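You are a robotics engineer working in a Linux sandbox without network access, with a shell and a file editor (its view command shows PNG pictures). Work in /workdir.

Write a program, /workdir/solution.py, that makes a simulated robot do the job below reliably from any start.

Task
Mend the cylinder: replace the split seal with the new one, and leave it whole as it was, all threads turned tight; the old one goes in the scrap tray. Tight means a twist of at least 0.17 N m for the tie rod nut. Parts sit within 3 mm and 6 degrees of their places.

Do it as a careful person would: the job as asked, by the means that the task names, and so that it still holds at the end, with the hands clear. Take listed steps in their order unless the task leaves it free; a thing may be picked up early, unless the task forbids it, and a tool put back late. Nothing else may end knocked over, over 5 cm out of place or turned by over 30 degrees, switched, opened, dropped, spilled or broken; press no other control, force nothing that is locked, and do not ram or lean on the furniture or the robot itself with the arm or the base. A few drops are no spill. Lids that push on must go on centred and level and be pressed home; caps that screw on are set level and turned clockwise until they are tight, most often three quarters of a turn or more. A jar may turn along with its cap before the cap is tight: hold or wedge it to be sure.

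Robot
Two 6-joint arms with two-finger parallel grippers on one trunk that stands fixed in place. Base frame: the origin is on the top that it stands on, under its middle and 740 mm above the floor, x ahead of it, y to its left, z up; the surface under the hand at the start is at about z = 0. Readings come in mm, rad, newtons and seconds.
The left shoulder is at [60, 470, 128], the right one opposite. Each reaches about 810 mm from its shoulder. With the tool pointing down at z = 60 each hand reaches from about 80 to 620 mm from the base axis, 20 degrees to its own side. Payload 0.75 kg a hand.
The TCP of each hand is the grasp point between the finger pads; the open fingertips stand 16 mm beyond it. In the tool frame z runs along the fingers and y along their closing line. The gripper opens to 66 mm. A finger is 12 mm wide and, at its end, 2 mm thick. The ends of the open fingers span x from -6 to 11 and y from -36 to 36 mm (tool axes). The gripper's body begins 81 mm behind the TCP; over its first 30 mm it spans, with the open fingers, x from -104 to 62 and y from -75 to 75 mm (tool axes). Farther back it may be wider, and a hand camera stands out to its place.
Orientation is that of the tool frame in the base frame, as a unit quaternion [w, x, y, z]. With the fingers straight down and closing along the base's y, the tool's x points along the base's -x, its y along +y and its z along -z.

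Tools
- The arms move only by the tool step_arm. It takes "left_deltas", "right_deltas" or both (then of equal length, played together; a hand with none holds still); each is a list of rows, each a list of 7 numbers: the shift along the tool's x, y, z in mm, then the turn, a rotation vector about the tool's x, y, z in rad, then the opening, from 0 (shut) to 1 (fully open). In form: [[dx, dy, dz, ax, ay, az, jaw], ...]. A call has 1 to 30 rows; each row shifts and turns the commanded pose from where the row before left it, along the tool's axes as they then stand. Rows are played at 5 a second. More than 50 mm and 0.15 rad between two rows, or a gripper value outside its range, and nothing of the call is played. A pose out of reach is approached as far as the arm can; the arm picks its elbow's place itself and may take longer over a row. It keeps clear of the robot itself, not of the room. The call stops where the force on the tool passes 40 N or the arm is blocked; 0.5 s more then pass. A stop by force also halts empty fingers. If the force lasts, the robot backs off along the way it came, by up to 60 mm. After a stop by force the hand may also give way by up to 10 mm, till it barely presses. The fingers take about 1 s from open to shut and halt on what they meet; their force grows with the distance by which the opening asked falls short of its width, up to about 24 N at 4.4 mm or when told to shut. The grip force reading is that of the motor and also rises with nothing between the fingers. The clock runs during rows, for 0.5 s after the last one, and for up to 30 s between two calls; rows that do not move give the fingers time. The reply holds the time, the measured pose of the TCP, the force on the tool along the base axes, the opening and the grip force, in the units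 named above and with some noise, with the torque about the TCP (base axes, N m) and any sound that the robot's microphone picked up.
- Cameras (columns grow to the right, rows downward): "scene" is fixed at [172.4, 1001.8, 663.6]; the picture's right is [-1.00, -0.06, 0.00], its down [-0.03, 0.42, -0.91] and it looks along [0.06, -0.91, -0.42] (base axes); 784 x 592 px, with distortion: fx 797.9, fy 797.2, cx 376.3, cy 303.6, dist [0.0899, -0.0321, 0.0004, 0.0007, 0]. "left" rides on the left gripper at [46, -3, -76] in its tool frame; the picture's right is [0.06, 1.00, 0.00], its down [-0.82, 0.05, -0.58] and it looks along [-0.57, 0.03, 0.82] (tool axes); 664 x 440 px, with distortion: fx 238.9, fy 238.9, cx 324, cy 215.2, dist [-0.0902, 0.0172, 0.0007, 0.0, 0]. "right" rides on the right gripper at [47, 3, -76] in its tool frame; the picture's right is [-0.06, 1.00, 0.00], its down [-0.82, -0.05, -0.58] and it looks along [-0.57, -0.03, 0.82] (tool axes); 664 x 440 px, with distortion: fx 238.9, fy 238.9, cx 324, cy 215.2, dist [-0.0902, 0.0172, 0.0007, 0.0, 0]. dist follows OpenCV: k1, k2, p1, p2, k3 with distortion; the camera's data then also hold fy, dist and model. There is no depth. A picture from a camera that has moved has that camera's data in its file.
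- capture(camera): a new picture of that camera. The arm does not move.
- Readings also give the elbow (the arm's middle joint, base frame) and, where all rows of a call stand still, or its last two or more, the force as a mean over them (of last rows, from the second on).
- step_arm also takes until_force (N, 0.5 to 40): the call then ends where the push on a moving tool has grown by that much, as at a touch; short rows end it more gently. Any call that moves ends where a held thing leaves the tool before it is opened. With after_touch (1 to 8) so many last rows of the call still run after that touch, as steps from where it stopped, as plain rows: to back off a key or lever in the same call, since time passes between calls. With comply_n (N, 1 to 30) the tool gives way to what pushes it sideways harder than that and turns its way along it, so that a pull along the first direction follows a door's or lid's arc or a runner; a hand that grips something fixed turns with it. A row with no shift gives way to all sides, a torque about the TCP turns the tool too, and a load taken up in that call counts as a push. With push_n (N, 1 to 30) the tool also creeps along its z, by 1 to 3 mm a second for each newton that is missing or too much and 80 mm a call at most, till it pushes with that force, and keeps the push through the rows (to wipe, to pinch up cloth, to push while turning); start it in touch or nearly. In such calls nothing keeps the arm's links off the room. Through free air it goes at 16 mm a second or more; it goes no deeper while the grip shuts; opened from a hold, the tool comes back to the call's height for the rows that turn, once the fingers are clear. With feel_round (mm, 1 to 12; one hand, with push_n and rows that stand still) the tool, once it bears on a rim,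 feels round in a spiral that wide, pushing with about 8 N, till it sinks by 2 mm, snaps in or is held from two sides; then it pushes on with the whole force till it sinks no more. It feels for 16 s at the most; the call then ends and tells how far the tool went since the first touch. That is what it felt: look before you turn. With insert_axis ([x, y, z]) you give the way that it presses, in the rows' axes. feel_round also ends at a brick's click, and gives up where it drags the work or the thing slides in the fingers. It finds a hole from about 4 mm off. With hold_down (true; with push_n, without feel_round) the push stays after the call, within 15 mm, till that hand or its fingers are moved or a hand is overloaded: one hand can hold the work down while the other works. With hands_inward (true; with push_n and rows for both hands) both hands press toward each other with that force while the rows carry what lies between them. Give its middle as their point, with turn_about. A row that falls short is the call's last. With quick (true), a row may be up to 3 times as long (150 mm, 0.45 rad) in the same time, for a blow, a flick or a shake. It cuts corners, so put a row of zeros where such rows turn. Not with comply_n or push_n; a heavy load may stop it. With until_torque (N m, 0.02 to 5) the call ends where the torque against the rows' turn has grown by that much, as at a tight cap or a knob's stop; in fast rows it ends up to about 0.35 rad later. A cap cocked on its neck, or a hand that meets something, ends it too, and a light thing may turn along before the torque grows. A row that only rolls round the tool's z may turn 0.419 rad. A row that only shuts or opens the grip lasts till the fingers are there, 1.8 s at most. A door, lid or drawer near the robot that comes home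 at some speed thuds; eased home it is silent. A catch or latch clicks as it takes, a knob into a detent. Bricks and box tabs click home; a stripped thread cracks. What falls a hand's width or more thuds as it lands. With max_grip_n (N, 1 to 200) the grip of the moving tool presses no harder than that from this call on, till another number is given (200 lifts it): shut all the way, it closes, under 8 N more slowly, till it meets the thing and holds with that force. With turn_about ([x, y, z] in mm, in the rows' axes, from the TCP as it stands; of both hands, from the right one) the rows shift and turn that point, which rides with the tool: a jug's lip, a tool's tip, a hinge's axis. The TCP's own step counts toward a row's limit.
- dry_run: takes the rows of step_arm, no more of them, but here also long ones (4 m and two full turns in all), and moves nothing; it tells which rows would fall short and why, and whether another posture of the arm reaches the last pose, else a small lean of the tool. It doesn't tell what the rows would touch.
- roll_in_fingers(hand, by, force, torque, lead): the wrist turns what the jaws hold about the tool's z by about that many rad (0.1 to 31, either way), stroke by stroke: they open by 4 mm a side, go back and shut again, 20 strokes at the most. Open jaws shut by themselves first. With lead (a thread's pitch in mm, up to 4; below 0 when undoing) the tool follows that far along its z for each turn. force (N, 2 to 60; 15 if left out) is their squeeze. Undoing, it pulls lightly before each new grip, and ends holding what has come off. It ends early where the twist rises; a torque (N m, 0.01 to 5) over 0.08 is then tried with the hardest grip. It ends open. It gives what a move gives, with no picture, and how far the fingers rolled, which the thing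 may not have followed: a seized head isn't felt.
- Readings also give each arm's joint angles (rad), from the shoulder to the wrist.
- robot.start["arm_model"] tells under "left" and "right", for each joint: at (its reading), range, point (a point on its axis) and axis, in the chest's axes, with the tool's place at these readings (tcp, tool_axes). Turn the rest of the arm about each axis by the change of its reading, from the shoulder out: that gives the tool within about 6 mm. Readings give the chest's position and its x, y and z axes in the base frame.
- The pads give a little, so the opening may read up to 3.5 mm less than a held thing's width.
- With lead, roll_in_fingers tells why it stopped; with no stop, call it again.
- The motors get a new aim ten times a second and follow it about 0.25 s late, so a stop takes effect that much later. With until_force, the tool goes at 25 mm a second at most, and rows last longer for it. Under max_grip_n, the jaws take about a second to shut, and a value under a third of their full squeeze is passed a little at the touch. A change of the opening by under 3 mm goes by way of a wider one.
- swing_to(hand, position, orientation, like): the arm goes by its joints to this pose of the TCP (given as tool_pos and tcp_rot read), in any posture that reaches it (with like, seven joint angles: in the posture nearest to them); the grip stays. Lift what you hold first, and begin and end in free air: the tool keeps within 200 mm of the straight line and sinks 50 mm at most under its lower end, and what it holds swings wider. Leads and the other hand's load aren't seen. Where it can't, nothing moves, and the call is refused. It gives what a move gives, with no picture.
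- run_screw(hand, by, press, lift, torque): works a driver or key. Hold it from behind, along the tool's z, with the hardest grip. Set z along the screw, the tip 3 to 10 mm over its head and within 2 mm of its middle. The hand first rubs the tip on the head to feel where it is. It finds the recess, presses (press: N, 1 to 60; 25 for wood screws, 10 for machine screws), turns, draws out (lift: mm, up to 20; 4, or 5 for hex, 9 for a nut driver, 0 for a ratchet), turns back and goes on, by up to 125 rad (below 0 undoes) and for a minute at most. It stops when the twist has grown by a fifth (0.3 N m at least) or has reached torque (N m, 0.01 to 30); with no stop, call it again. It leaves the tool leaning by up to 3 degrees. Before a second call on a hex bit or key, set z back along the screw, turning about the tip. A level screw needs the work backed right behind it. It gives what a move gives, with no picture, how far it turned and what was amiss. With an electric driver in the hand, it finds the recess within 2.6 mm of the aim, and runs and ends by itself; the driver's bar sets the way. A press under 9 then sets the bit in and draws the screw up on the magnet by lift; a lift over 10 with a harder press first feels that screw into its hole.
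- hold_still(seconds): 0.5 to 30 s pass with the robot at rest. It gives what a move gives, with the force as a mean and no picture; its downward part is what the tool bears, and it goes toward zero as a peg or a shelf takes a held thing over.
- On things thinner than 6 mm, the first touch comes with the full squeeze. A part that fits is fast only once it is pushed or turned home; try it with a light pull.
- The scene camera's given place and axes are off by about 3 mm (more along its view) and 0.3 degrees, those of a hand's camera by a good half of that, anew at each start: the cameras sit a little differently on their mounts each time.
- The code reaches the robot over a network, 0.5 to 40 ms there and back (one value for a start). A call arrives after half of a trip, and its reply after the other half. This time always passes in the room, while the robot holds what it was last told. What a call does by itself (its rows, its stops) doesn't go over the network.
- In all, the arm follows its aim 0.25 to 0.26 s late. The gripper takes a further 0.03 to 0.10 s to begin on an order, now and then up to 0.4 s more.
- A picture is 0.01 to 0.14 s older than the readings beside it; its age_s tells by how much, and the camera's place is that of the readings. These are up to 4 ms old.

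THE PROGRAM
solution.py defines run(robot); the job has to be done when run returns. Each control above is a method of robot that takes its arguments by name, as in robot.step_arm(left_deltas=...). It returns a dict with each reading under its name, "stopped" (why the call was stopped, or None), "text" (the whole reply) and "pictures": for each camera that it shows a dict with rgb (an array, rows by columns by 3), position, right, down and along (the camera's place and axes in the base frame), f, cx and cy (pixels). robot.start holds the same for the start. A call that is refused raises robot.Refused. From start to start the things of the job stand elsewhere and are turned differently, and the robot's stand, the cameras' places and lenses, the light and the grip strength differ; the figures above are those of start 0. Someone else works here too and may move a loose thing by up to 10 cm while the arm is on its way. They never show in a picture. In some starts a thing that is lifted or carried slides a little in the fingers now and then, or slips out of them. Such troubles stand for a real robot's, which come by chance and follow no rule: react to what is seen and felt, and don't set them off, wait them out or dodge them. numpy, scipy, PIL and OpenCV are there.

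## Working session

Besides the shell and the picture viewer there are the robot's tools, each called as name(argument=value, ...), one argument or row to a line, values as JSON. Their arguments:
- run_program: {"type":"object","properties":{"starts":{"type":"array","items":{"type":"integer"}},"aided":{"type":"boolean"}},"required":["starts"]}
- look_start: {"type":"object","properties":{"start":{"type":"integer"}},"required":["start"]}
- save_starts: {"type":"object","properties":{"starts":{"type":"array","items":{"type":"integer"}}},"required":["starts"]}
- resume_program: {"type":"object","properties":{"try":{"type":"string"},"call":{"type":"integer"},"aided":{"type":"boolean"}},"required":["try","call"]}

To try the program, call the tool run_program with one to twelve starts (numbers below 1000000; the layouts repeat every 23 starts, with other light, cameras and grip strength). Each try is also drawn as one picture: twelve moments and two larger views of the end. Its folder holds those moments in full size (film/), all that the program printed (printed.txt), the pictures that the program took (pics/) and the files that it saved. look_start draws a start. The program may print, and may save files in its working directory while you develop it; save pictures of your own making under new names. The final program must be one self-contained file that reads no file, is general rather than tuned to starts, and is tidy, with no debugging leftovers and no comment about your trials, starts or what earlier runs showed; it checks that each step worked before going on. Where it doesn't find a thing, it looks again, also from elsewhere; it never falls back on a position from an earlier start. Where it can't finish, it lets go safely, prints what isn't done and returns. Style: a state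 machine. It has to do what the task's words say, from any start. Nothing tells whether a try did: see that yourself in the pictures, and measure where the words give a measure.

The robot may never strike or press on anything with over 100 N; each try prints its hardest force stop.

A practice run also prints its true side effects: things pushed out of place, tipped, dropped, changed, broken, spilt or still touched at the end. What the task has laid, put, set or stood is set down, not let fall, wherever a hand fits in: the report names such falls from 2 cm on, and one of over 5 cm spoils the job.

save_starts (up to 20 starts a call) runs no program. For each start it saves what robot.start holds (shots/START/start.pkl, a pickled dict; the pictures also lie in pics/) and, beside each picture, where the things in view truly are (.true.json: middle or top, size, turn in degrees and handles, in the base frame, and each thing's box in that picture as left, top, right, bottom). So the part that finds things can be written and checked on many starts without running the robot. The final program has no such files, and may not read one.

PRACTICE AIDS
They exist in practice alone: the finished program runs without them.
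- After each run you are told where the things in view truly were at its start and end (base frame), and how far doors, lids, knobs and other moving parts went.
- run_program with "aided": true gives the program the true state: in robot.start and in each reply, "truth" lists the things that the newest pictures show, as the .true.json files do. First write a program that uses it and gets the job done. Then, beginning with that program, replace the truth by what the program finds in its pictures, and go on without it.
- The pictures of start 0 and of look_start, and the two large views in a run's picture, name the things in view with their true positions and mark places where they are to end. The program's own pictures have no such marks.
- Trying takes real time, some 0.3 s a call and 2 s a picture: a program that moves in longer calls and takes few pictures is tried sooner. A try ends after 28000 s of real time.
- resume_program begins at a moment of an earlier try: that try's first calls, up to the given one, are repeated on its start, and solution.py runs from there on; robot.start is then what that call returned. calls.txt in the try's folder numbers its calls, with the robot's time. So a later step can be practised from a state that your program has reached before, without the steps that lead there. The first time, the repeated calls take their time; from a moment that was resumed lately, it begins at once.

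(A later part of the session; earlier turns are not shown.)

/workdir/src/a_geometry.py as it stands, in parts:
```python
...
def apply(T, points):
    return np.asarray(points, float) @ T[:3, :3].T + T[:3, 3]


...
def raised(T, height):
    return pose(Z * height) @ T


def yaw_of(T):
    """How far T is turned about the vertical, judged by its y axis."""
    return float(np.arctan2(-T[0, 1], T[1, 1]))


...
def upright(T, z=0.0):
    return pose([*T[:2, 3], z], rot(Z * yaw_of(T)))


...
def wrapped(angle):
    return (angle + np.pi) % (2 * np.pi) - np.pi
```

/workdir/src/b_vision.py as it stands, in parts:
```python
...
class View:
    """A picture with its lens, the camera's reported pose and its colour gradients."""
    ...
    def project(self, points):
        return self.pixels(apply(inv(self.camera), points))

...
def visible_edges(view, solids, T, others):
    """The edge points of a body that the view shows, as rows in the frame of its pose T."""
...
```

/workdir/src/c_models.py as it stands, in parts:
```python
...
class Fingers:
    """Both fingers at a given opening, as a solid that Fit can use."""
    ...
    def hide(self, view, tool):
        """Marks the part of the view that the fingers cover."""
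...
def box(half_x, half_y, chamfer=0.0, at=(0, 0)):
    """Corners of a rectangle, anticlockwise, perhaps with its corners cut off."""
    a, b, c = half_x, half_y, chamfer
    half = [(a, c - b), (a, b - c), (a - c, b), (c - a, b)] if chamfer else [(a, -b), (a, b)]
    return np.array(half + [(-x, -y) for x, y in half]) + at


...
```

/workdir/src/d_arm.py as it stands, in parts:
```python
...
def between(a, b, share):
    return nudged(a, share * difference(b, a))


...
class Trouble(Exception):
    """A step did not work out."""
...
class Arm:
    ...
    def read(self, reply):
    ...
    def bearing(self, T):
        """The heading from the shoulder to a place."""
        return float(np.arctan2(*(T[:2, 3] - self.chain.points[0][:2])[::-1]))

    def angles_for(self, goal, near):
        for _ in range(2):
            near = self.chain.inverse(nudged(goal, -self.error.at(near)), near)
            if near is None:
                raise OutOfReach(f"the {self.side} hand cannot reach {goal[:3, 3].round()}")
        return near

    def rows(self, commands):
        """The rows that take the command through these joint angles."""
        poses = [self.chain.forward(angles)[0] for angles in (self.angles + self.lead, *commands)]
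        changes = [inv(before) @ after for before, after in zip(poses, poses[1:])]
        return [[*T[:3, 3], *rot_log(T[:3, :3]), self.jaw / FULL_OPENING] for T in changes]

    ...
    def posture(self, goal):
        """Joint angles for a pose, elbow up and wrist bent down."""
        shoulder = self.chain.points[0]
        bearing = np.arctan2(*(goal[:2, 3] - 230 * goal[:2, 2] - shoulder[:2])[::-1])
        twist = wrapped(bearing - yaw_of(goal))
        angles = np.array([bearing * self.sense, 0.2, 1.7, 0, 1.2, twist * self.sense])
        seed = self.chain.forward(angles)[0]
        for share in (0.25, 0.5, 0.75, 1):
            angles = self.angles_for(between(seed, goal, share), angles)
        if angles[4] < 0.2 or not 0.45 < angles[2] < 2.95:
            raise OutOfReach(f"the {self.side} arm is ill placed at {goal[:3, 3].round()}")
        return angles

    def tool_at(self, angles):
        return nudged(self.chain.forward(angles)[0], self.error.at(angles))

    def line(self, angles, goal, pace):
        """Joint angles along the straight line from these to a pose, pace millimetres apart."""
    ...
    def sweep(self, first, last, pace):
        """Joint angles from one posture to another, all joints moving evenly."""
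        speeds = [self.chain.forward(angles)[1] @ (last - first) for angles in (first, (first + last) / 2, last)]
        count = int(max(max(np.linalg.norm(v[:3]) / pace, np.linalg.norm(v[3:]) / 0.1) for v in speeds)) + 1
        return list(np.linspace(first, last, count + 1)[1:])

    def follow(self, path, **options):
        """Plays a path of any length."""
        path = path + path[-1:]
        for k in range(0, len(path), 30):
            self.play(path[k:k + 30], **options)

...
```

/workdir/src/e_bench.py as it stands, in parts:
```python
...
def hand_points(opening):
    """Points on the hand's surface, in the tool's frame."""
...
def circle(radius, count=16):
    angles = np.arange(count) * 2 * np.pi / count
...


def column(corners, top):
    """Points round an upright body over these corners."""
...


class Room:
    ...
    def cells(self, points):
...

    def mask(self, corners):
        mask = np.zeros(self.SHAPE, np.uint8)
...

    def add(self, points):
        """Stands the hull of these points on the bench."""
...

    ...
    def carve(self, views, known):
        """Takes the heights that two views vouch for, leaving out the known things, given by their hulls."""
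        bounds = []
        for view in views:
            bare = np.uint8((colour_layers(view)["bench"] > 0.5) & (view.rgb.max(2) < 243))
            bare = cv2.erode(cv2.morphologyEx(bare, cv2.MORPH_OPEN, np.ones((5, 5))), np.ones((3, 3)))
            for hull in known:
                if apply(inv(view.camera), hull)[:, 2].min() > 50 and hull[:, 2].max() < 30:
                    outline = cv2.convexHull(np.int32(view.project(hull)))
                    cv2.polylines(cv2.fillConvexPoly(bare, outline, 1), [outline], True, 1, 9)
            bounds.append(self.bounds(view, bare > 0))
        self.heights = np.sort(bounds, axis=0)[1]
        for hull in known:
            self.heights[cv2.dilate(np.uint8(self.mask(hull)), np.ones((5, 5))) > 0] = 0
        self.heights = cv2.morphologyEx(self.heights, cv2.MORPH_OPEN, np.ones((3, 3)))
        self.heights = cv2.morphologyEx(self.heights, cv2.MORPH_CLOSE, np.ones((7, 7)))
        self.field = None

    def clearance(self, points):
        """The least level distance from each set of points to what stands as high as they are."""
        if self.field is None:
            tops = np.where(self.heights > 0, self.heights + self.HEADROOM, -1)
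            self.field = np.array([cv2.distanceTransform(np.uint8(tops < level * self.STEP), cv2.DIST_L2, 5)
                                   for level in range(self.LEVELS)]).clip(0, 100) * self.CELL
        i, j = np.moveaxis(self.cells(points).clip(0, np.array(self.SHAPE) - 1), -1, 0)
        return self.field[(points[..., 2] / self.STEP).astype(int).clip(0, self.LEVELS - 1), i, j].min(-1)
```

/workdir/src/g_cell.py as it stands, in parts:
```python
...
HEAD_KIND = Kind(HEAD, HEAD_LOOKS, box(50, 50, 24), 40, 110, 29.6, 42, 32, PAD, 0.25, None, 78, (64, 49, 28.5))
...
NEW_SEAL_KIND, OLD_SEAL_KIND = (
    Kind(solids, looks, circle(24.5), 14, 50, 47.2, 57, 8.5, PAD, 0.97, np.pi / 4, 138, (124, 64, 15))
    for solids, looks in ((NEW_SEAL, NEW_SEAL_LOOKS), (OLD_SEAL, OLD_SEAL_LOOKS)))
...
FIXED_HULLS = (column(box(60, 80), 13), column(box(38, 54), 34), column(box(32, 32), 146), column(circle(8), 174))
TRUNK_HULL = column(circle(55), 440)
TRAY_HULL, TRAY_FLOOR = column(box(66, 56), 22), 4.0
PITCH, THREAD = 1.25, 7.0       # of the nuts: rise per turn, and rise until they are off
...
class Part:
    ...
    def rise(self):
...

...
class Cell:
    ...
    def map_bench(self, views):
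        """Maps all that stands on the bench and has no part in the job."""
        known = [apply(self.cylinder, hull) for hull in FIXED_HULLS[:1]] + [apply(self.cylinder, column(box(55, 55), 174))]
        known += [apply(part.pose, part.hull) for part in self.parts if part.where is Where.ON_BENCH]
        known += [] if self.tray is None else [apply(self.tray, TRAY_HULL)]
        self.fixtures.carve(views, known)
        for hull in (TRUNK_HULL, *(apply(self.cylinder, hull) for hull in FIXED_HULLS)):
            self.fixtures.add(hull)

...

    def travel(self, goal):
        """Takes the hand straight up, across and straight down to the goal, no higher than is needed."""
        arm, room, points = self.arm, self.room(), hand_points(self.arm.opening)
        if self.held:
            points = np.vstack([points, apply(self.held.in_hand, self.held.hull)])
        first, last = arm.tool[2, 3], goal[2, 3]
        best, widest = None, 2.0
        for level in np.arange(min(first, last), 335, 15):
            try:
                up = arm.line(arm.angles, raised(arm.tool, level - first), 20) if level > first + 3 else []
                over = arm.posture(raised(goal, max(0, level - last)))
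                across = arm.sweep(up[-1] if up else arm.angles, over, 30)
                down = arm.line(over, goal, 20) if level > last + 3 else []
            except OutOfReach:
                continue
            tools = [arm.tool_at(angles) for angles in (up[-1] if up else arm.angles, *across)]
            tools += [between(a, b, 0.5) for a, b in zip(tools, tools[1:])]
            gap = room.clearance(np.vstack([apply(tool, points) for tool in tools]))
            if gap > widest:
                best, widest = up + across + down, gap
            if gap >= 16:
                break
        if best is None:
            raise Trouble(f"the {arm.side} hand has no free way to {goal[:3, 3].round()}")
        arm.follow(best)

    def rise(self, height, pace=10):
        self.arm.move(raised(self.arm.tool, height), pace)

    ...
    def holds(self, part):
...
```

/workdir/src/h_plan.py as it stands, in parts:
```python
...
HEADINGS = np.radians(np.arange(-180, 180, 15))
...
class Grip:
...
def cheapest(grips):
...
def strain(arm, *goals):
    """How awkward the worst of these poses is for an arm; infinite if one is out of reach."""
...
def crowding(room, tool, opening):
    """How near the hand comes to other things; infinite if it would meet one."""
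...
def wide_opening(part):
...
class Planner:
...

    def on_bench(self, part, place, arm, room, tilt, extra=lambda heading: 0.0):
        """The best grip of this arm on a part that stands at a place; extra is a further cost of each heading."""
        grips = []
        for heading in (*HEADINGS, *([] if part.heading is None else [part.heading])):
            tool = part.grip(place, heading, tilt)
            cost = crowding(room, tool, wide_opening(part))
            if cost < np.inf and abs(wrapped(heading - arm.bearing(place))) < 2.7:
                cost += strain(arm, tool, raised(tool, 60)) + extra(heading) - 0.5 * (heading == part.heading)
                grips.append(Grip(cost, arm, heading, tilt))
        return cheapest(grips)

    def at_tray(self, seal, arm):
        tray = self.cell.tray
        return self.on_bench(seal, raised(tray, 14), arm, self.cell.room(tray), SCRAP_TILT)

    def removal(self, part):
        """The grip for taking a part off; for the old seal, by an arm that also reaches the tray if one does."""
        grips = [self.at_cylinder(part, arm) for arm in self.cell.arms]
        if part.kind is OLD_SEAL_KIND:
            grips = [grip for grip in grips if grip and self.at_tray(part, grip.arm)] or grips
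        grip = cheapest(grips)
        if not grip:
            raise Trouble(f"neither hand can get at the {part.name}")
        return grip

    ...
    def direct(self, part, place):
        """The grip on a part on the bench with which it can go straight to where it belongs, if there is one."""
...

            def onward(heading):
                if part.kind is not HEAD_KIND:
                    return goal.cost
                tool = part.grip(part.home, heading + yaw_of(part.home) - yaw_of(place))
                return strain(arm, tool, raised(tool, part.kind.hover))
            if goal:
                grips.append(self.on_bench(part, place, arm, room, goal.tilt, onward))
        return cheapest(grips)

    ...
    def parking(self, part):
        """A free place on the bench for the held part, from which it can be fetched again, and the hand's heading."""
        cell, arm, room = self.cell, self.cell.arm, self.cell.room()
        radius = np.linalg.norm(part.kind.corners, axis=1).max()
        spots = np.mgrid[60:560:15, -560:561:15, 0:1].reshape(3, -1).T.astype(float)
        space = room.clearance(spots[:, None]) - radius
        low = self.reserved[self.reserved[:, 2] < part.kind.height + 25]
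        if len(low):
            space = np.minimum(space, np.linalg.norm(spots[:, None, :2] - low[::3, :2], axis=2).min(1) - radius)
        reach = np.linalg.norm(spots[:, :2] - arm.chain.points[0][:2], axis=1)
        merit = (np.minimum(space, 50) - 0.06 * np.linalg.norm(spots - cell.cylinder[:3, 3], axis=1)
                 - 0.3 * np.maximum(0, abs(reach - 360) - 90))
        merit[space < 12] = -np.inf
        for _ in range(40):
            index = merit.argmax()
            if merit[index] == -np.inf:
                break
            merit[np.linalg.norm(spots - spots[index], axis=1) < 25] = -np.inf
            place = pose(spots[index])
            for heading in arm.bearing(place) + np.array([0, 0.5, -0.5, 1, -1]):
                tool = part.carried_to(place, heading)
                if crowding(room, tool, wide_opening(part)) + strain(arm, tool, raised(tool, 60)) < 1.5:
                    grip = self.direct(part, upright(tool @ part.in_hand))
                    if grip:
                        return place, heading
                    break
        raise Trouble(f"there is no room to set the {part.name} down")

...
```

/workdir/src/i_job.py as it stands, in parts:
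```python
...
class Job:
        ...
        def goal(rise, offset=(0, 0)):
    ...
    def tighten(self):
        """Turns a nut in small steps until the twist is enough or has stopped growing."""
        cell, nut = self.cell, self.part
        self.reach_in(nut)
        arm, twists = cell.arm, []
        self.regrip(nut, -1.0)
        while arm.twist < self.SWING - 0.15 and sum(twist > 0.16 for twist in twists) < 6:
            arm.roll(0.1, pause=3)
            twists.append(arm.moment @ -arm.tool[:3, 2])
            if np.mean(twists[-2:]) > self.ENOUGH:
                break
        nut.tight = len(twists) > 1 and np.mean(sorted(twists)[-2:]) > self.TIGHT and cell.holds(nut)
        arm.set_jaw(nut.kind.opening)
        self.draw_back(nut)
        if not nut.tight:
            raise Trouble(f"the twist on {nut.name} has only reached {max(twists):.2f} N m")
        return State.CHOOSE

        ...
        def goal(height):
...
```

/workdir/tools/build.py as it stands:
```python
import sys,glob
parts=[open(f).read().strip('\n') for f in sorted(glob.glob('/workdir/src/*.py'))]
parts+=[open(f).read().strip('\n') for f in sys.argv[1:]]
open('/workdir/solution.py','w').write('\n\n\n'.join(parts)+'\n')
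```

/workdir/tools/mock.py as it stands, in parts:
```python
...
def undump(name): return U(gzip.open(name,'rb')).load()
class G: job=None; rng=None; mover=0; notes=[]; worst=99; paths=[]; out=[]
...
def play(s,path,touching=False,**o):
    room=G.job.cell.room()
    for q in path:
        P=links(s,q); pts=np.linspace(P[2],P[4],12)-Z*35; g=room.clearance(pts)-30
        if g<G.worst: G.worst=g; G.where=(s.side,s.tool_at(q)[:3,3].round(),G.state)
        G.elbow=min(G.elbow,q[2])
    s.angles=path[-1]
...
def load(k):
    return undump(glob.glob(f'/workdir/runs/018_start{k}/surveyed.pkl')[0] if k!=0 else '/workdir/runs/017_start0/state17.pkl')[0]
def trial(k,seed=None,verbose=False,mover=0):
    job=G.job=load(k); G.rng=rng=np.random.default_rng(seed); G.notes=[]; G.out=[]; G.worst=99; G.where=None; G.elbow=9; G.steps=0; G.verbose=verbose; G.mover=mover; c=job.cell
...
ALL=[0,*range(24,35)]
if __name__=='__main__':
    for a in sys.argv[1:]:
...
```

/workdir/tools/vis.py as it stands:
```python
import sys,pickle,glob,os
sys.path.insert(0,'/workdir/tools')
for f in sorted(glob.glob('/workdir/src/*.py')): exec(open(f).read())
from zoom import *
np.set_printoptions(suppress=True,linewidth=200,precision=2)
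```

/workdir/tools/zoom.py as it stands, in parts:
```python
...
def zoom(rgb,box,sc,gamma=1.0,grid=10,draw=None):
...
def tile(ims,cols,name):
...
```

View /workdir/v/a.png

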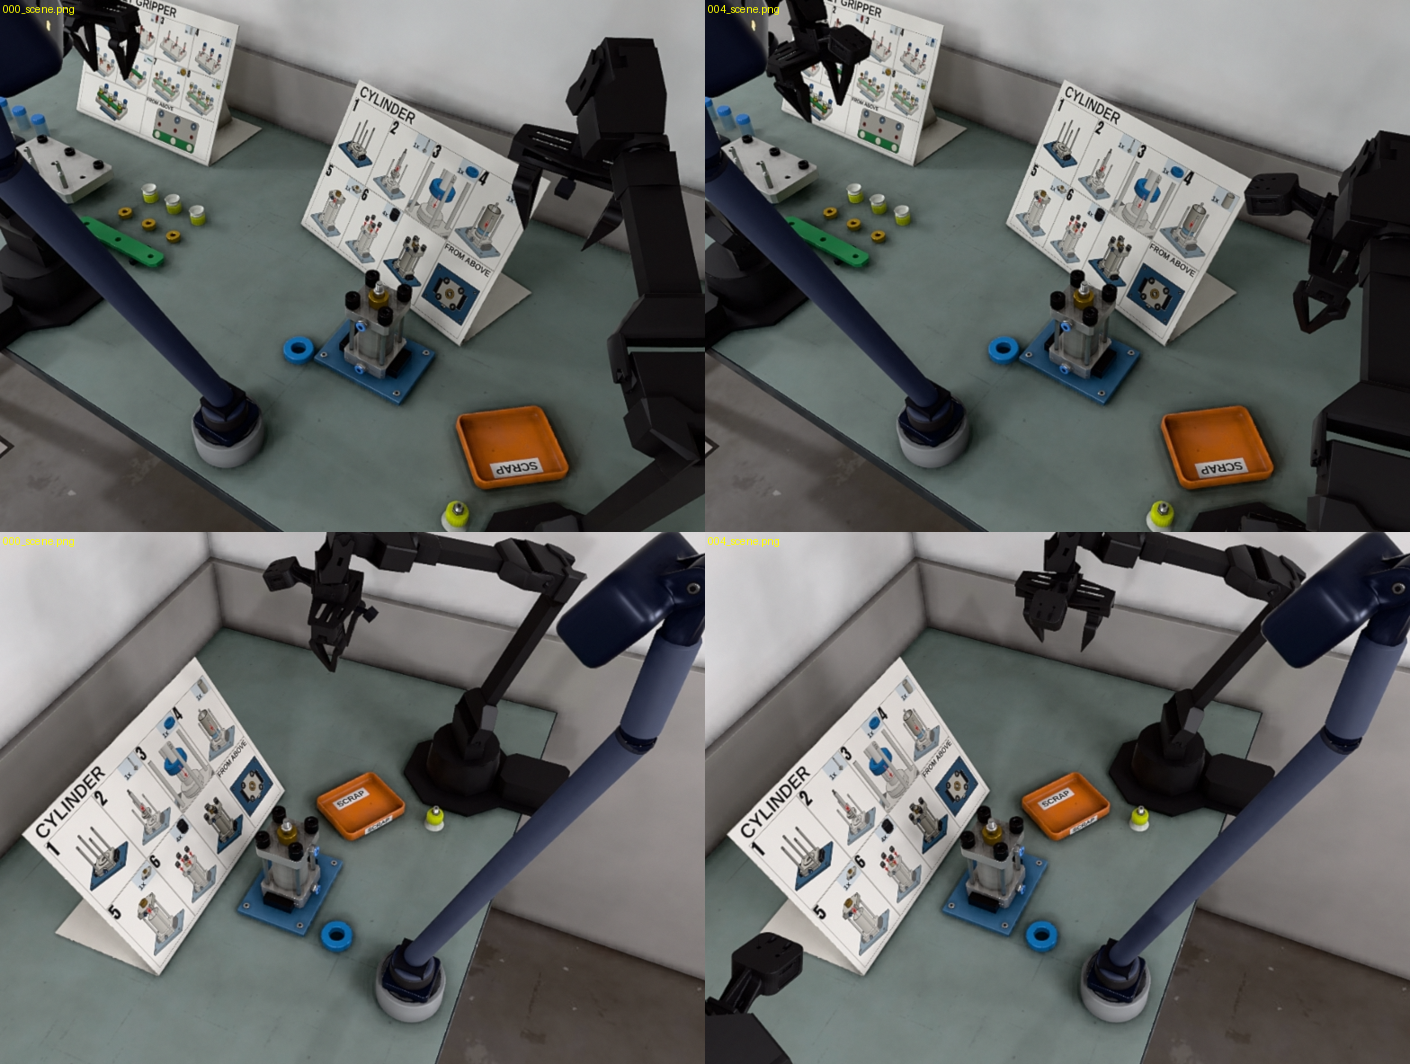

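```bash
cd /workdir; python3 - <<'E'
p='src/e_bench.py'; s=open(p).read()
s=s.replace('''        self.heights = cv2.morphologyEx(self.heights, cv2.MORPH_CLOSE, np.ones((7, 7)))
        self.field = None
''','''        self.heights = cv2.morphologyEx(self.heights, cv2.MORPH_CLOSE, np.ones((7, 7)))
        self.lean_back()

    def lean_back(self):
        """What is tall at the far side of the bench is a leaflet, which faces the robot and leans away from it."""
        for i in range(self.cells(np.array([300, 0]))[0], self.SHAPE[0]):
            before = cv2.dilate(self.heights[i - 1:i], np.ones((1, 1 + 2 * (i % 2))))[0]
            self.heights[i] = np.minimum(self.heights[i], np.maximum(before, 40) + 1.7 * self.CELL)
        self.field = None
''')
open(p,'w').write(s)

p='src/g_cell.py'; s=open(p).read()
s=s.replace('''TRUNK_HULL = column(circle(55), 440)
''','''MAST_HULLS = (column(circle(50), 110), column(box(80, 28, at=(-76, 0)), 440))
''')
s=s.replace('''        known = [apply(self.cylinder, hull) for hull in FIXED_HULLS[:1]] + [apply(self.cylinder, column(box(55, 55), 174))]
''','''        known = [MAST_HULLS[0], apply(self.cylinder, FIXED_HULLS[0])]
''')
s=s.replace("for hull in (TRUNK_HULL, *(","for hull in (*MAST_HULLS, *(")
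a=s.index('    def travel(self, goal)'); b=s.index('    def rise(self, height')
s=s[:a]+'''    def route(self, goal):
        """A way for the hand straight up, across and straight down to the goal, no higher than is needed; or None."""
        arm, room, points = self.arm, self.room(), hand_points(self.arm.opening)
        if self.held:
            points = np.vstack([points, apply(self.held.in_hand, self.held.hull)])
        start, best, widest = arm.tool, None, 2.0
        try:
            ups, downs = [arm.angles], [arm.posture(goal)]
        except OutOfReach:
            return None
        for level in np.arange(min(start[2, 3], goal[2, 3]), 340, 15):
            for ladder, foot in ((ups, start), (downs, goal)):
                if level > foot[2, 3] + 3 and arm.reaches(raised(foot, level - foot[2, 3]), ladder[-1]):
                    ladder += arm.line(ladder[-1], raised(foot, level - foot[2, 3]), 20)
            across = arm.sweep(ups[-1], downs[-1], 30)
            tools = [arm.tool_at(angles) for angles in (ups[-1], *across)]
            tools += [between(a, b, 0.5) for a, b in zip(tools, tools[1:])]
            gap = room.clearance(np.vstack([apply(tool, points) for tool in tools]))
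            if gap > widest:
                best, widest = ups[1:] + across + downs[-2::-1], gap
            if gap >= 16:
                break
        return best

    def travel(self, goal):
        path = self.route(goal)
        if path is None:
            raise Trouble(f"the {self.arm.side} hand has no free way to {goal[:3, 3].round()}")
        self.arm.follow(path)

'''+s[b:]
open(p,'w').write(s)

p='src/d_arm.py'; s=open(p).read()
s=s.replace('''    def rows(self, commands):''','''    def reaches(self, goal, near):
        """Whether the arm gets to a pose from a posture near it, and is not stretched out there."""
        try:
            return self.angles_for(goal, near)[2] > 0.5
        except OutOfReach:
            return False

    def rows(self, commands):''')
s=s.replace("for share in (0.25, 0.5, 0.75, 1):","for share in (0.5, 1):")
open(p,'w').write(s)

p='src/h_plan.py'; s=open(p).read()
a=s.index('    def on_bench'); b=s.index('    def at_tray')
s=s[:a]+'''    def on_bench(self, part, place, arm, room, tilt, extra=lambda heading: 0.0):
        """The best grip of this arm on a part that stands at a place; extra is a further cost of each heading."""
        grips, best = [], None
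        for heading in (*HEADINGS, *([] if part.heading is None else [part.heading])):
            aside = abs(wrapped(heading - arm.bearing(place)))
            if aside < 2.7:
                cost = crowding(room, part.grip(place, heading, tilt), wide_opening(part)) + 0.1 * aside
                grips.append(Grip(cost - 0.5 * (heading == part.heading), arm, heading, tilt))
        for grip in sorted(grips, key=lambda grip: grip.cost):
            if grip.cost < (best.cost if best else np.inf):
                tool = part.grip(place, grip.heading, tilt)
                grip.cost += strain(arm, tool, raised(tool, 70))
                grip.cost += extra(grip.heading) if grip.cost < np.inf else 0
                best = cheapest([best, grip])
        return best

'''+s[b:]
s=s.replace('''        if part.kind is OLD_SEAL_KIND:
            grips = [grip for grip in grips if grip and self.at_tray(part, grip.arm)] or grips
''','''        for grip in filter(None, grips) if part.kind is OLD_SEAL_KIND else ():
            onward = self.at_tray(part, grip.arm)
            grip.cost += onward.cost if onward else 10
''')
s=s.replace('''            def onward(heading):
                if part.kind is not HEAD_KIND:
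                    return goal.cost
                tool = part.grip(part.home, heading + yaw_of(part.home) - yaw_of(place))
                return strain(arm, tool, raised(tool, part.kind.hover))
            if goal:
                grips.append(self.on_bench(part, place, arm, room, goal.tilt, onward))
''','''            def keeping_its_turn(heading):
                tool = part.grip(part.home, heading + yaw_of(part.home) - yaw_of(place))
                return strain(arm, tool, raised(tool, part.kind.hover))
            if goal and part.kind is HEAD_KIND:
                grips.append(self.on_bench(part, place, arm, room, goal.tilt, keeping_its_turn))
            elif goal:
                grips.append(self.on_bench(part, place, arm, room, goal.tilt, lambda heading: goal.cost))
''')
s=s.replace('''                    grip = self.direct(part, upright(tool @ part.in_hand))
                    if grip:
                        return place, heading
                    break
''','''                    grip = self.direct(part, upright(tool @ part.in_hand))
                    if grip and grip.cost < 4 and cell.route(raised(tool, 25)):
                        return place, heading
                    break
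''')
open(p,'w').write(s)

p='src/i_job.py'; s=open(p).read()
s=s.replace('''            if np.mean(twists[-2:]) > self.ENOUGH:
                break
        nut.tight = len(twists) > 1 and np.mean(sorted(twists)[-2:]) > self.TIGHT and cell.holds(nut)''','''            if sum(twists[-2:]) / 2 > self.ENOUGH:
                break
        nut.tight = sum(sorted(twists)[-2:]) / 2 > self.TIGHT and cell.holds(nut)''')
open(p,'w').write(s)

p='tools/mock.py'; s=open(p).read()
s=s.replace('''    return undump(glob.glob(f'/workdir/runs/018_start{k}/surveyed.pkl')[0] if k!=0 else '/workdir/runs/017_start0/state17.pkl')[0]
''','''    job=undump(glob.glob(f'/workdir/runs/018_start{k}/surveyed.pkl')[0] if k!=0 else '/workdir/runs/017_start0/state17.pkl')[0]
    f=job.cell.fixtures; f.heights[f.mask(column(circle(62),0))]=0; f.lean_back()
    for h in (*MAST_HULLS,*(apply(job.cell.cylinder,h) for h in FIXED_HULLS)): f.add(h)
    return job
''')
s=s.replace("    room=G.job.cell.room()\n    for q in path:","    room=G.job.cell.room(); room.heights[:90,:120]=0; room.heights[:90,240:]=0\n    for q in path[::3]:")
open(p,'w').write(s)
E
cat > tools/mocks.sh <<'E'
#!/bin/bash
cd /workdir/tools; printf '%s\n' "$@" | xargs -P2 -n1 python3 mock.py 2>&1 | cut -c1-${W:-380}
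E
chmod +x tools/mocks.sh; time tools/mocks.sh 0 24 25 26 27 28 29 30 31 32 33 34
```

```text
OK  0/None cyl [243.   0.] tray [ 263. -176.] seal [121. -71.] steps 74 link 80  elbow 0.71 cpu 61
    GRIP split seal r [247.  -4.] h135 t1.0; SCRAP split seal r [ 264. -177.] h135 t0.6; FETCH new seal r [118. -76.] h60 t1.0; FIT new seal r [272. -29.] h135 t1.0
OK  24/None cyl [ 247. -104.] tray [ 247. -396.] seal [ 135. -218.] steps 78 link 58  elbow 1.02 cpu 68
    GRIP split seal r [ 242. -100.] h-45 t1.0; SCRAP split seal r [ 248. -398.] h120 t0.6; FETCH new seal r [ 134. -214.] h105 t0.0; PARK new seal r [ 378. -500.] h-5 t0.0; FETCH new seal r [ 375. -506.] h90 t1.0; FIT new seal r [217. -75.] h-45 t1.0
OK  25/None cyl [ 235. -100.] tray [ 199. -348.] seal [175.   9.] steps 74 link 50  elbow 1.04 cpu 58
    GRIP split seal r [231. -96.] h-45 t1.0; SCRAP split seal r [ 200. -350.] h120 t0.6; FETCH new seal l [172.  15.] h-60 t1.0; FIT new seal l [206. -71.] h-45 t1.0
OK  26/None cyl [242.  -2.] tray [ 246. -294.] seal [ 75. -83.] steps 74 link 91  elbow 0.78 cpu 64
    GRIP split seal r [246.  -6.] h135 t1.0; SCRAP split seal r [ 244. -292.] h-45 t0.6; FETCH new seal r [ 79. -88.] h135 t1.0; FIT new seal r [271. -31.] h135 t1.0
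OK  27/None cyl [237.   3.] tray [ 173. -185.] seal [ 305. -156.] steps 74 link 86  elbow 0.76 cpu 63
    GRIP split seal r [242.  -1.] h135 t1.0; SCRAP split seal r [ 176. -185.] h165 t0.6; FETCH new seal r [ 308. -161.] h120 t1.0; FIT new seal r [267. -26.] h135 t1.0
OK  28/None cyl [ 249. -101.] tray [ 237. -349.] seal [363. -79.] steps 78 link 58  elbow 0.91 cpu 68
    GRIP split seal r [244. -96.] h-45 t1.0; SCRAP split seal r [ 238. -351.] h120 t0.6; FETCH new seal r [363. -75.] h90 t0.0; PARK new seal r [123.  57.] h26 t0.0; FETCH new seal l [126.  57.] h-165 t1.0; FIT new seal l [220. -71.] h-45 t1.0
OK  29/None cyl [ 238. -102.] tray [ 206. -294.] seal [  69. -136.] steps 78 link 66  elbow 0.63 cpu 70
    GRIP split seal r [233. -98.] h-45 t1.0; SCRAP split seal r [ 204. -293.] h-45 t0.6; FETCH new seal r [  72. -135.] h15 t0.0; PARK new seal r [181.  58.] h77 t0.0; FETCH new seal l [186.  57.] h-165 t1.0; FIT new seal l [208. -73.] h-45 t1.0
OK  30/None cyl [ 244. -106.] tray [ 204. -318.] seal [135. -46.] steps 74 link 68  elbow 1.07 cpu 59
    GRIP split seal r [ 239. -101.] h-45 t1.0; SCRAP split seal r [ 205. -319.] h135 t0.6; FETCH new seal l [135. -40.] h-90 t1.0; FIT new seal l [215. -76.] h-45 t1.0
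OK  31/None cyl [ 246. -102.] tray [ 250. -394.] seal [ 106. -108.] steps 74 link 60  elbow 0.76 cpu 57
    GRIP split seal r [242. -98.] h-45 t1.0; SCRAP split seal r [ 250. -392.] h-75 t0.6; FETCH new seal r [ 107. -114.] h105 t1.0; FIT new seal r [217. -73.] h-45 t1.0
OK  32/None cyl [ 248. -101.] tray [ 248. -393.] seal [  64. -149.] steps 74 link 55  elbow 1.04 cpu 58
    GRIP split seal r [244. -97.] h-45 t1.0; SCRAP split seal r [ 249. -395.] h105 t0.6; FETCH new seal l [  67. -144.] h-120 t1.0; FIT new seal l [219. -72.] h-45 t1.0
OK  34/None cyl [253.   2.] tray [ 297. -146.] seal [118. -53.] steps 74 link 83  elbow 0.81 cpu 61
    GRIP split seal r [257.  -2.] h135 t1.0; SCRAP split seal r [ 294. -146.] h0 t0.6; FETCH new seal r [120. -59.] h105 t1.0; FIT new seal r [282. -27.] h135 t1.0
OK  33/None cyl [247.  -2.] tray [ 247. -294.] seal [ 134. -131.] steps 78 link 74  elbow 0.74 cpu 72
    GRIP split seal r [251.  -6.] h135 t1.0; SCRAP split seal r [ 245. -292.] h-45 t0.6; FETCH new seal r [ 132. -128.] h135 t0.0; PARK new seal r [ 393. -307.] h-31 t0.0; FETCH new seal r [ 393. -310.] h120 t1.0; FIT new seal r [276. -31.] h135 t1.0
real	6m25.786s
user	10m36.845s
sys	2m5.518s
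```

```bash
cd /workdir; python3 tools/build.py dev/hook.py
```

```text
(no output)
```

run_program(
  starts=[0,24],
  aided=true,
)

```text
start 0: the program ran to its end; ended at 1351 s after 839 calls; force stops 1, the hardest at 40 N; side effects: none; picture: runs/019_start0/film.png
truly, at the start (base frame, mm): piston rod middle [243.0, 0.0, 98.0], turned -90.0 degrees; new seal middle [122.0, -71.0, 7.0], turned -128.0 degrees; cylinder barrel middle [243.0, 0.0, 74.0], turned -90.0 degrees; cylinder head middle [237.0, 0.0, 129.0], turned -90.0 degrees; tie rod nut middle [215.0, 28.0, 143.0], turned -90.0 degrees; tie rod nut middle [271.0, 28.0, 143.0], turned -90.0 degrees; tie rod nut middle [215.0, -28.0, 143.0], turned -90.0 degrees; tie rod nut middle [271.0, -28.0, 143.0], turned -90.0 degrees; scrap tray top [262.0, -176.0, 4.0], turned -56.0 degrees; scrap tray middle [262.0, -176.0, 11.0], turned -56.0 degrees; yellow-capped suction cup middle [68.0, -230.0, 22.0], turned -80.0 degrees; leaflet middle [571.0, -73.0, 133.0], turned -101.0 degrees
truly, at the end (base frame, mm): piston rod middle [243.0, 0.0, 98.0], turned -91.0 degrees; cylinder barrel middle [243.0, 0.0, 74.0], turned -90.0 degrees; cylinder head middle [237.0, 0.0, 129.0], turned -91.0 degrees; tie rod nut middle [215.0, 28.0, 143.0], turned 177.0 degrees; tie rod nut middle [271.0, 28.0, 143.0], turned 159.0 degrees; tie rod nut middle [215.0, -28.0, 143.0], turned -125.0 degrees; tie rod nut middle [271.0, -28.0, 143.0], turned -170.0 degrees; split seal middle [258.0, -175.0, 11.0], turned -92.0 degrees; scrap tray top [262.0, -176.0, 4.0], turned -56.0 degrees; brass stem nut middle [278.0, 480.0, 7.0], turned -90.0 degrees; bellows cup middle [348.0,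 480.0, 15.0], turned -90.0 degrees; backing plate middle [206.0, 550.0, 16.0], turned -90.0 degrees; brass stem nut middle [278.0, 545.0, 7.0], turned -90.0 degrees; plate rest middle [206.0, 550.0, 6.0], turned -90.0 degrees; bellows cup middle [348.0, 545.0, 15.0], turned -90.0 degrees; brass stem nut middle [278.0, 610.0, 7.0], turned -90.0 degrees
grip: stopped in row 3 (right hand): the force on the tool passed its limit at 40 N (the readings are from after the stop); the commanded pose is now the measured one
The cylinder has its new seal and is whole and tight; the split seal is in the scrap tray.

start 24: the program ran to its end; ended at 1261 s after 784 calls; force stops 0; side effects: none; picture: runs/019_start24/film.png
truly, at the start (base frame, mm): piston rod middle [243.0, -100.0, 98.0], turned -90.0 degrees; new seal middle [132.0, -213.0, 7.0], turned 105.0 degrees; cylinder barrel middle [243.0, -100.0, 74.0], turned -90.0 degrees; cylinder head middle [237.0, -100.0, 129.0], turned -90.0 degrees; tie rod nut middle [215.0, -72.0, 143.0], turned -90.0 degrees; tie rod nut middle [271.0, -72.0, 143.0], turned -90.0 degrees; tie rod nut middle [215.0, -128.0, 143.0], turned -90.0 degrees; tie rod nut middle [271.0, -128.0, 143.0], turned -90.0 degrees; scrap tray top [243.0, -390.0, 4.0], turned -90.0 degrees; bellows cup middle [348.0, 445.0, 15.0], turned -90.0 degrees; bellows cup middle [348.0, 510.0, 15.0], turned -90.0 degrees; brass stem nut middle [278.0, 445.0, 7.0], turned -90.0 degrees; brass stem nut middle [278.0, 510.0, 7.0], turned -90.0 degrees; backing plate middle [206.0, 450.0, 16.0], turned -90.0 degrees; bellows cup middle [348.0, 380.0, 15.0], turned -90.0 degrees; scrap tray middle [243.0, -390.0, 11.0], turned -90.0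 degrees
truly, at the end (base frame, mm): piston rod middle [243.0, -100.0, 98.0], turned -90.0 degrees; new seal middle [243.0, -100.0, 57.0], turned -131.0 degrees; cylinder barrel middle [243.0, -100.0, 74.0], turned -90.0 degrees; cylinder head middle [237.0, -100.0, 129.0], turned -90.0 degrees; tie rod nut middle [215.0, -72.0, 143.0], turned -173.0 degrees; tie rod nut middle [271.0, -72.0, 143.0], turned 162.0 degrees; tie rod nut middle [215.0, -128.0, 143.0], turned -164.0 degrees; tie rod nut middle [271.0, -128.0, 143.0], turned 37.0 degrees; split seal middle [241.0, -391.0, 11.0], turned 74.0 degrees; scrap tray top [243.0, -390.0, 4.0], turned -90.0 degrees; backing plate middle [206.0, 450.0, 16.0], turned -90.0 degrees; scrap tray middle [243.0, -390.0, 11.0], turned -90.0 degrees; brass stem nut middle [278.0, 380.0, 7.0], turned -90.0 degrees; brass stem nut middle [278.0, 445.0, 7.0], turned -90.0 degrees; plate rest middle [206.0, 450.0, 6.0], turned -90.0 degrees; bellows cup middle [348.0, 380.0, 15.0], turned -90.0 degrees
The cylinder has its new seal and is whole and tight; the split seal is in the scrap tray.
```

```bash
cd /workdir; L=runs/019_start0/log.txt; n=$(grep -n "== GRIP split" $L | head -1 | cut -d: -f1); sed -n "$n,+78p" $L | cut -c1-235
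```

```text
== GRIP split seal call 288 t 533.0 cpu 81
  travel l 288 289 [250.4 399.7 300. ] heading -90 q [0.36, -0.49, 1.8, -0.02, 1.83, -1.17] miss [-1.5  1.7  0.7]
  travel r 290 291 [272.1 -29.3 205. ] heading 135 q [0.78, 0.43, 1.36, 0.94, 1.51, -1.82] miss [ 1.3  1.9 -4.9]
  sight 292 r 0.86/172 fix [-0.  -0.3 -0.3 -0.   0.  -0. ] at [273.3 -27.7 199.8]
  sight 294 r 0.83/421 fix [ 0.  -0.4 -1.1  0.1  0.1 -0.1] at [258.4 -15.1 142.9]
  sight 296 r 0.76/692 fix [ 0.2 -0.1  0.2 -0.2 -0.1 -0.1] at [248.3  -5.2  86.7]
  settle False 6 [ 1.1 -0.8 -0.5  0.2  0.  -0.3]
  move 303 z 67.0 miss [ 2.6  0.1 17.7  2.1 -1.2  0.6] F [  2.2 -21.8  19.5]
   ! 304 ['stopped in row 3 (right hand): the force on the tool passed its limit at 40 N (the readings are from after the stop); the commanded pose is now the me']
   PRINT grip: stopped in row 3 (right hand): the force on the tool passed its limit at 40 N (the readings are from after the stop); the commanded pose is now the measured one
   FAILED -> RECOVER
== RECOVER split seal call 304 t 556.5 cpu 84
  move 307 z 205.0 miss [ 0.1  0.6 -4.4 -0.5  0.3 -0.3] F [-0.1  1.1 -4.9]
== GRIP split seal call 307 t 562.0 cpu 84
  travel r 308 309 [272.1 -29.3 205. ] heading 135 q [0.78, 0.42, 1.36, 0.95, 1.51, -1.82] miss [ 0.2 -0.6  0.1]
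  sight 310 r 0.87/142 fix [-0.1  0.   0.   0.1  0.1 -0. ] at [272.2 -29.9 205.2]
  sight 312 r 0.88/426 fix [-0.2 -0.  -0.7  0.1  0.   0.1] at [259.2 -17.4 143.4]
  sight 314 r 0.76/697 fix [-0.  -0.   0.2 -0.2 -0.1  0. ] at [249.6  -4.8  92.7]
  settle True 1 [ 0.4 -0.7 -4.4 -0.4 -0.  -0.4]
  move 316 z 67.0 miss [ 0.5 -0.6  1.3 -0.  -0.1 -0.2] F [ 4.6 -0.4  6.1]
  settle True 0 [ 0.6 -0.6  1.3 -0.  -0.1 -0.2]
  sight 317 r 0.67/849 fix [ 0.2  0.1  0.  -0.   0.1 -0.1] at [248.1  -5.   68.4]
  take 319 47.4 22.5 [ 3.9  0.  10.4]
== LIFT split seal call 319 t 575.1 cpu 86
  move 320 z 82.6 miss [-0.1 -0.6 -6.1 -0.6  0.3 -0.1] F [-1.1 -0.4 -6.2]
  sight 321 r 0.80/117 0.71/598 fix [ 0.2 -0.2 -0.1 -0.   0.1 -0. ] at [247.5  -5.4  76.4] load [241.7   0.8  58.7  -0.3   0.6] slid [-1.1 -0.4  1.8  0.   0.1 -0.2] [([243.0, -1.0], [58.0, 73.0], -91.0, 1)]
  move 322 z 131.6 miss [-1.2  0.5 -0.7 -0.1 -0.3  0.3] F [-1.  -1.3 -7.8]
  sight 323 r 0.81/117 0.89/324 fix [-0.2 -0.   0.3  0.1  0.1  0. ] at [247.4  -5.9 131.2] load [241.7   0.7 113.5   0.2   0.3] slid [-0.  -0.2  0.2  0.  -0.4 -0. ] [([243.0, -1.0], [113.0, 128.0], -91.0, 0)]
  move 324 z 205.8 miss [-0.3 -1.  -1.  -0.3 -0.2  0.1] F [-1.   0.1 -6.8]
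  sight 325 r 0.90/175 0.80/71 fix [ 0.1  0.3 -0.   0.1  0.   0. ] at [248.4  -7.3 204.8] load [243.3  -1.2 186.9  -0.2   0.6] slid [ 0.4 -0.  -0.5 -0.1  0.2  0.3] [([244.0, -3.0], [186.0, 201.0], -91.0, 1)]
== SCRAP split seal call 325 t 583.9 cpu 87
  travel r 325 326 [ 265.1 -179.1   72.4] heading 135 q [0.64, 0.19, 1.99, 0.62, 1.2, -2.13] miss [-0.2 -0.9  1.3]
  sight 327 r 0.64/174 0.77/167 fix [-0.3 -0.5  0.  -0.   0.1  0.1] at [ 264.5 -180.4   73.7] load [ 264.1 -179.4   54.2   -2.1   21.4] slid [ 0.   0.2 -0.1 -0.1  0.1  0.3] [([263.0, -178.0], [42.0, 80.0], -93.0, 21)]
  move 328 z 33.4 miss [-2.7  1.2 -1.5 -0.   0.3  0.2] F [2.8 0.8 4.2]
  sight 332 r 0.80/313 fix [ 0.1 -0.4 -0.  -0.   0.1 -0. ] at [ 261.1 -176.3   76.2]
  in tray True 0.81/135 [([258.0, -175.0], [4.0, 18.0], -92.0, 0)] [([262.0, -176.0], [0.0, 22.0], -56.0, 0)]
== FETCH new seal call 332 t 595.2 cpu 89
  travel r 333 335 [117.5 -75.4  71.3] heading 60 q [1.64, 0.07, 2.45, -2.06, 0.58, 2.36] miss [ 0.5  0.7 -3.1]
  sight 336 r 0.68/450 fix [-1.1 -0.8 -0.9 -0.  -0.   0.1] at [116.9 -75.5  67.3]
  standing new seal True 0.91/195 [120.4 -71.8   0.4   0.    0. ] [([122.0, -71.0], [0.0, 14.0], -128.0, 0)] None
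  sight 338 r 0.71/415 fix [-0.3  0.3 -0.4 -0.  -0.2 -0. ] at [117.6 -77.9  34.8]
  standing new seal True 0.89/208 [121.3 -70.5  -0.8   0.    0. ] [([122.0, -71.0], [0.0, 14.0], -128.0, 0)] None
  settle True 1 [ 0.3 -0.6 -0.5  0.3 -0.1  0. ]
  move 340 z 16.2 miss [-1.4  1.5  0.9 -0.1 -0.1  0.1] F [ 1.5 -6.9  4.9]
  settle True 3 [-0.2  0.2 -0.3 -0.  -0.1  0. ]
  take 345 48.0 23.8 [ 3.2  0.  10.1]
== LIFT new seal call 345 t 618.3 cpu 91
  sight 347 r 0.90/172 0.65/292 fix [ 0.3  0.1 -0.1  0.  -0.2 -0. ] at [117.8 -73.8  58.9] load [120.9 -68.3  41.8   0.2   0.4] slid [ 0.4 -0.  -0.   0.  -0.  -0.2] [([121.0, -70.0], [42.0, 57.0], -128.0, 0)]
== FIT new seal call 347 t 620.3 cpu 91
  travel r 347 349 [247.4  -4.4 209.1] heading 135 q [0.85, 0.42, 1.35, 0.96, 1.46, -1.77] miss [ 1.  -0.5 -2.5]
  sight 350 r 0.87/172 0.73/63 fix [0.1 0.3 0.  0.  0.1 0.1] at [248.5  -4.6 206.6] load [244.6  -0.6 189.5  74.9   0.9] slid [ 0.5 -0.3 -0.6 -0.1  0.1  0.3] [([245.0, -1.0], [189.0, 203.0], -53.0, 1)]
  sight 352 r 0.86/172 0.75/76 fix [-0.   0.1  0.1 -0.   0.1  0.1] at [247.2  -3.9 198.8] load [243.8   0.3 181.7  75.2   0.3] slid [ 0.1 -0.2 -0.2  0.   0.  -0. ] [([244.0, -1.0], [181.0, 195.0], -53.0, 0)]
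  settle True 3 [ 0.1 -0.2 -1.   0.  -0.1  0.3]
  move 356 z 179.1 miss [ 0.9  0.9 -2.3 -0.1  0.3 -0.1] F [2.8 2.2 4.1]
  move 357 z 137.1 miss [-0.6  0.4 -3.2 -0.2  0.4 -0.2] F [2.  1.2 4.2]
  sight 358 r 0.94/114 0.90/304 fix [-0.2 -0.2 -0.3 -0.   0.1 -0.1] at [245.6  -4.  133.6] load [241.1   0.7 116.5  74.7   0.7] slid [-0.6  0.3  0.9  0.  -0.4 -0.2] [([242.0, 0.0], [116.0, 130.0], -53.0, 0)]
  settle True 2 [ 0.6 -0.  -2.2 -0.5 -0.2 -0.3]
  move 361 z 119.2 miss [ 1.7  1.  -2.2  0.1  0.  -0.3] F [-1.   0.1  2.5]
  move 362 z 88.2 miss [-0.8  0.8  0.2  0.   0.1 -0.3] F [2.7 1.2 4.6]
  sight 363 r 0.83/115 0.75/500 fix [ 0.3 -0.  -0.3 -0.  -0.1 -0. ] at [246.8  -3.8  88.1] load [242.    1.1  70.9  74.8   0.4] slid [-0.3  0.1  0.4  0.  -0.4 -0.3] [([243.0, 0.0], [71.0, 85.0], -53.0, 1)]
  settle True 4 [ 0.6 -0.1  0.   0.3 -0.2 -0.4]
  move 368 z 70.3 miss [-0.8  1.3  6.3  0.6 -0.3 -0.1] F [-1.  -2.2  6.5]
  move 369 z 62.3 miss [-0.2  1.3  4.6  0.6  0.2 -0.3] F [-5.7 -8.1 10.9]
  sight 370 r 0.72/111 0.69/666 fix [-0.1  0.   0.3  0.  -0.  -0. ] at [247.5  -3.5  67.1] load [242.9   1.   50.   74.9   0.9] slid [ 0.2  0.2 -0.5  0.1 -0.2 -0.3] [([244.0, 0.0], [50.0, 64.0], -53.0, 0)]
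  move 373 z 86.5 miss [ 0.8 -0.7  0.2 -0.2 -0.3  0.1] F [-2.2 -1.6 -7.7]
  sight 374 r 0.70/690 fix [ 0.  -0.1  0.2 -0.  -0.1  0. ] at [248.2  -5.3  87. ]
  mounted new seal 0.81/156 [ 0.8  0.2  0.3 -0.4 -0.6 -0. ] [([244.0, 0.0], [50.0, 64.0], -53.0, 0)] [([243.0, 0.0], [22.0, 174.0], -91.0, 0)]
== FETCH barrel call 375 t 661.9 cpu 94
  travel r 375 376 [ 250.4 -400.3  300. ] heading 90 q [0.34, -0.49, 1.8, -0.02, 1.86, -1.31] miss [-6.3 -2.1  1.3]
  travel l 377 378 [241.7 230.5 139.7] heading -53 q [0.93, -0.21, 2.13, -0.03, 1.09, 0.05] miss [ 1.2 -0.8 -5.7]
  sight 379 l 0.82/203 fix [-0.2  0.3 -0.2  0.1 -0.  -0. ] at [242.7 230.  133.8]
  standing barrel True 0.03/216 0.99/180 [216.5 186.3   0.   -0.    0. ] [([215.0, 184.0], [0.0, 80.0], -53.0, 0)] None
== FETCH barrel call 379 t 671.1 cpu 97
  travel l 380 381 [217.7 184.7 139.4] heading -53 q [1.08, -0.14, 2.05, -0.05, 1.09, 0.22] miss [-0.7 -0.  -2.1]
  sight 382 l 0.83/362 fix [-0.3  0.3  0.4 -0.1 -0.1 -0. ] at [216.7 185.  137.7]
  standing barrel True 0.96/212 [215.4 184.8   0.2  -0.    0. ] [([215.0, 184.0], [0.0, 80.0], -53.0, 0)] None
  sight 384 l 0.85/376 fix [-0.1  0.4 -0.1  0.1  0.1  0. ] at [215.7 184.  104.1]
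  standing barrel True 0.93/252 [215.2 185.3   0.7  -0.    0. ] [([215.0, 184.0], [0.0, 80.0], -53.0, 0)] None
  settle True 0 [-0.6  0.3 -1.1  0.3  0.2  0.3]
```

```bash
cd /workdir; ls -l --time-style=full-iso runs/019_start0/{state0.pkl,log.txt} runs/019_start24/{state0.pkl,log.txt} | cut -c40-; sed -n 293,305p runs/019_start0/replies.txt | cut -c1-200; sed -n 313,317p runs/019_start0/replies.txt | cut -c1-200; cat > tools/ov.py <<'E'
from vis import *
def load(run,n):
    pic,cam,tool,op,C,parts,truth=pickle.load(open(f'/workdir/runs/{run}/view{n}.pkl','rb'))
    pic['rgb']=cv2.imdecode(pic['rgb'],1)
    v=View(pic); v.camera=cam; Fingers(op).hide(v,tool); return v,tool,C,parts,truth
def draw(v,bodies,box=(0,0,664,440),sc=1,gamma=.7):
    d=[(v.project(apply(T,visible_edges(v,S,T,[b for b in bodies if b[0] is not S])[:,:3])),c) for (S,T),c in zip(bodies,[(0,0,255),(0,255,0),(255,0,255),(255,255,0)]*3)]
    return zoom(v.rgb,box,sc,gamma,0,d)
if __name__=='__main__':
    ims=[]
    for a in sys.argv[2:]:
        if '_' in a: run=a; continue
        v=load(run,a)[0]; ims.append(cv2.putText(zoom(v.rgb,(0,0,664,440),float(sys.argv[1]),.7,0),a,(5,15),0,.5,(0,255,255)))
    tile(ims,2 if len(ims)<5 else 3,'/workdir/v/a.png')
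E
python3 tools/ov.py 1 019_start0 296 314
```

```text
21 22:53:15.743072616 +0000 runs/019_start0/log.txt
21 22:13:11.735072616 +0000 runs/019_start0/state0.pkl
21 22:50:10.459072616 +0000 runs/019_start24/log.txt
21 22:13:11.947526199 +0000 runs/019_start24/state0.pkl
293 544.6 step_arm {'right_deltas': 7} right [257.0, -20.6, 139.0] [2.5, 1.3, 4.9] [-0.16, 0.16, 0.3] 57.0 0.0
294 544.6 capture {'camera': 'right'} right
295 546.7 step_arm {'right_deltas': 7} right [245.8, -10.7, 83.5] [-1.2, -4.5, 4.2] [-0.09, -0.02, 0.02] 56.5 0.0
296 546.7 capture {'camera': 'right'} right
297 548.1 step_arm {'right_deltas': 3} right [246.0, -10.9, 82.9] [3.7, -1.8, 4.3] [-0.08, -0.1, -0.15] 56.5 0.1
298 549.3 step_arm {'right_deltas': 3} right [245.9, -10.7, 83.0] [2.0, -6.7, 4.8] [0.06, -0.12, -0.14] 56.5 0.0
299 550.4 step_arm {'right_deltas': 3} right [245.9, -10.6, 83.0] [4.3, -4.8, 5.8] [0.07, -0.09, -0.13] 56.6 0.1
300 551.5 step_arm {'right_deltas': 3} right [245.9, -10.6, 83.0] [6.3, -2.8, 6.7] [0.1, -0.05, -0.07] 56.4 0.0
301 552.7 step_arm {'right_deltas': 3} right [245.9, -10.7, 83.0] [2.6, -8.6, 6.1] [0.07, -0.17, -0.34] 56.6 0.1
302 553.8 step_arm {'right_deltas': 3} right [245.9, -10.7, 82.9] [6.3, -7.1, 5.9] [0.1, -0.15, -0.32] 56.2 0.1
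303 555.4 step_arm {'right_deltas': 5} right [247.3, -9.7, 81.6] [2.2, -21.8, 19.5] [0.63, -0.31, -0.52] 54.2 0.1
304 556.5 step_arm {'right_deltas': 3} right [246.9, -10.2, 78.0] [1.4, -0.9, 1.7] [0.25, -0.21, -0.33] 55.4 0.0
305 557.2 step_arm {'right_deltas': 1} right [246.9, -10.3, 78.0] [1.6, -1.5, 0.9] [0.25, -0.07, -0.2] 55.5 0.1
313 569.9 step_arm {'right_deltas': 7} right [247.4, -10.4, 89.5] [3.8, -6.2, 11.0] [0.2, 0.0, 0.06] 55.3 0.0
314 569.9 capture {'camera': 'right'} right
315 571.2 step_arm {'right_deltas': 3} right [245.5, -10.8, 79.2] [3.0, -4.7, 4.5] [0.07, 0.37, 0.3] 56.4 0.0
316 572.8 step_arm {'right_deltas': 5} right [245.4, -10.5, 65.7] [4.6, -0.4, 6.1] [-0.09, 0.1, 0.21] 56.4 0.1
317 572.8 capture {'camera': 'right'} right
```

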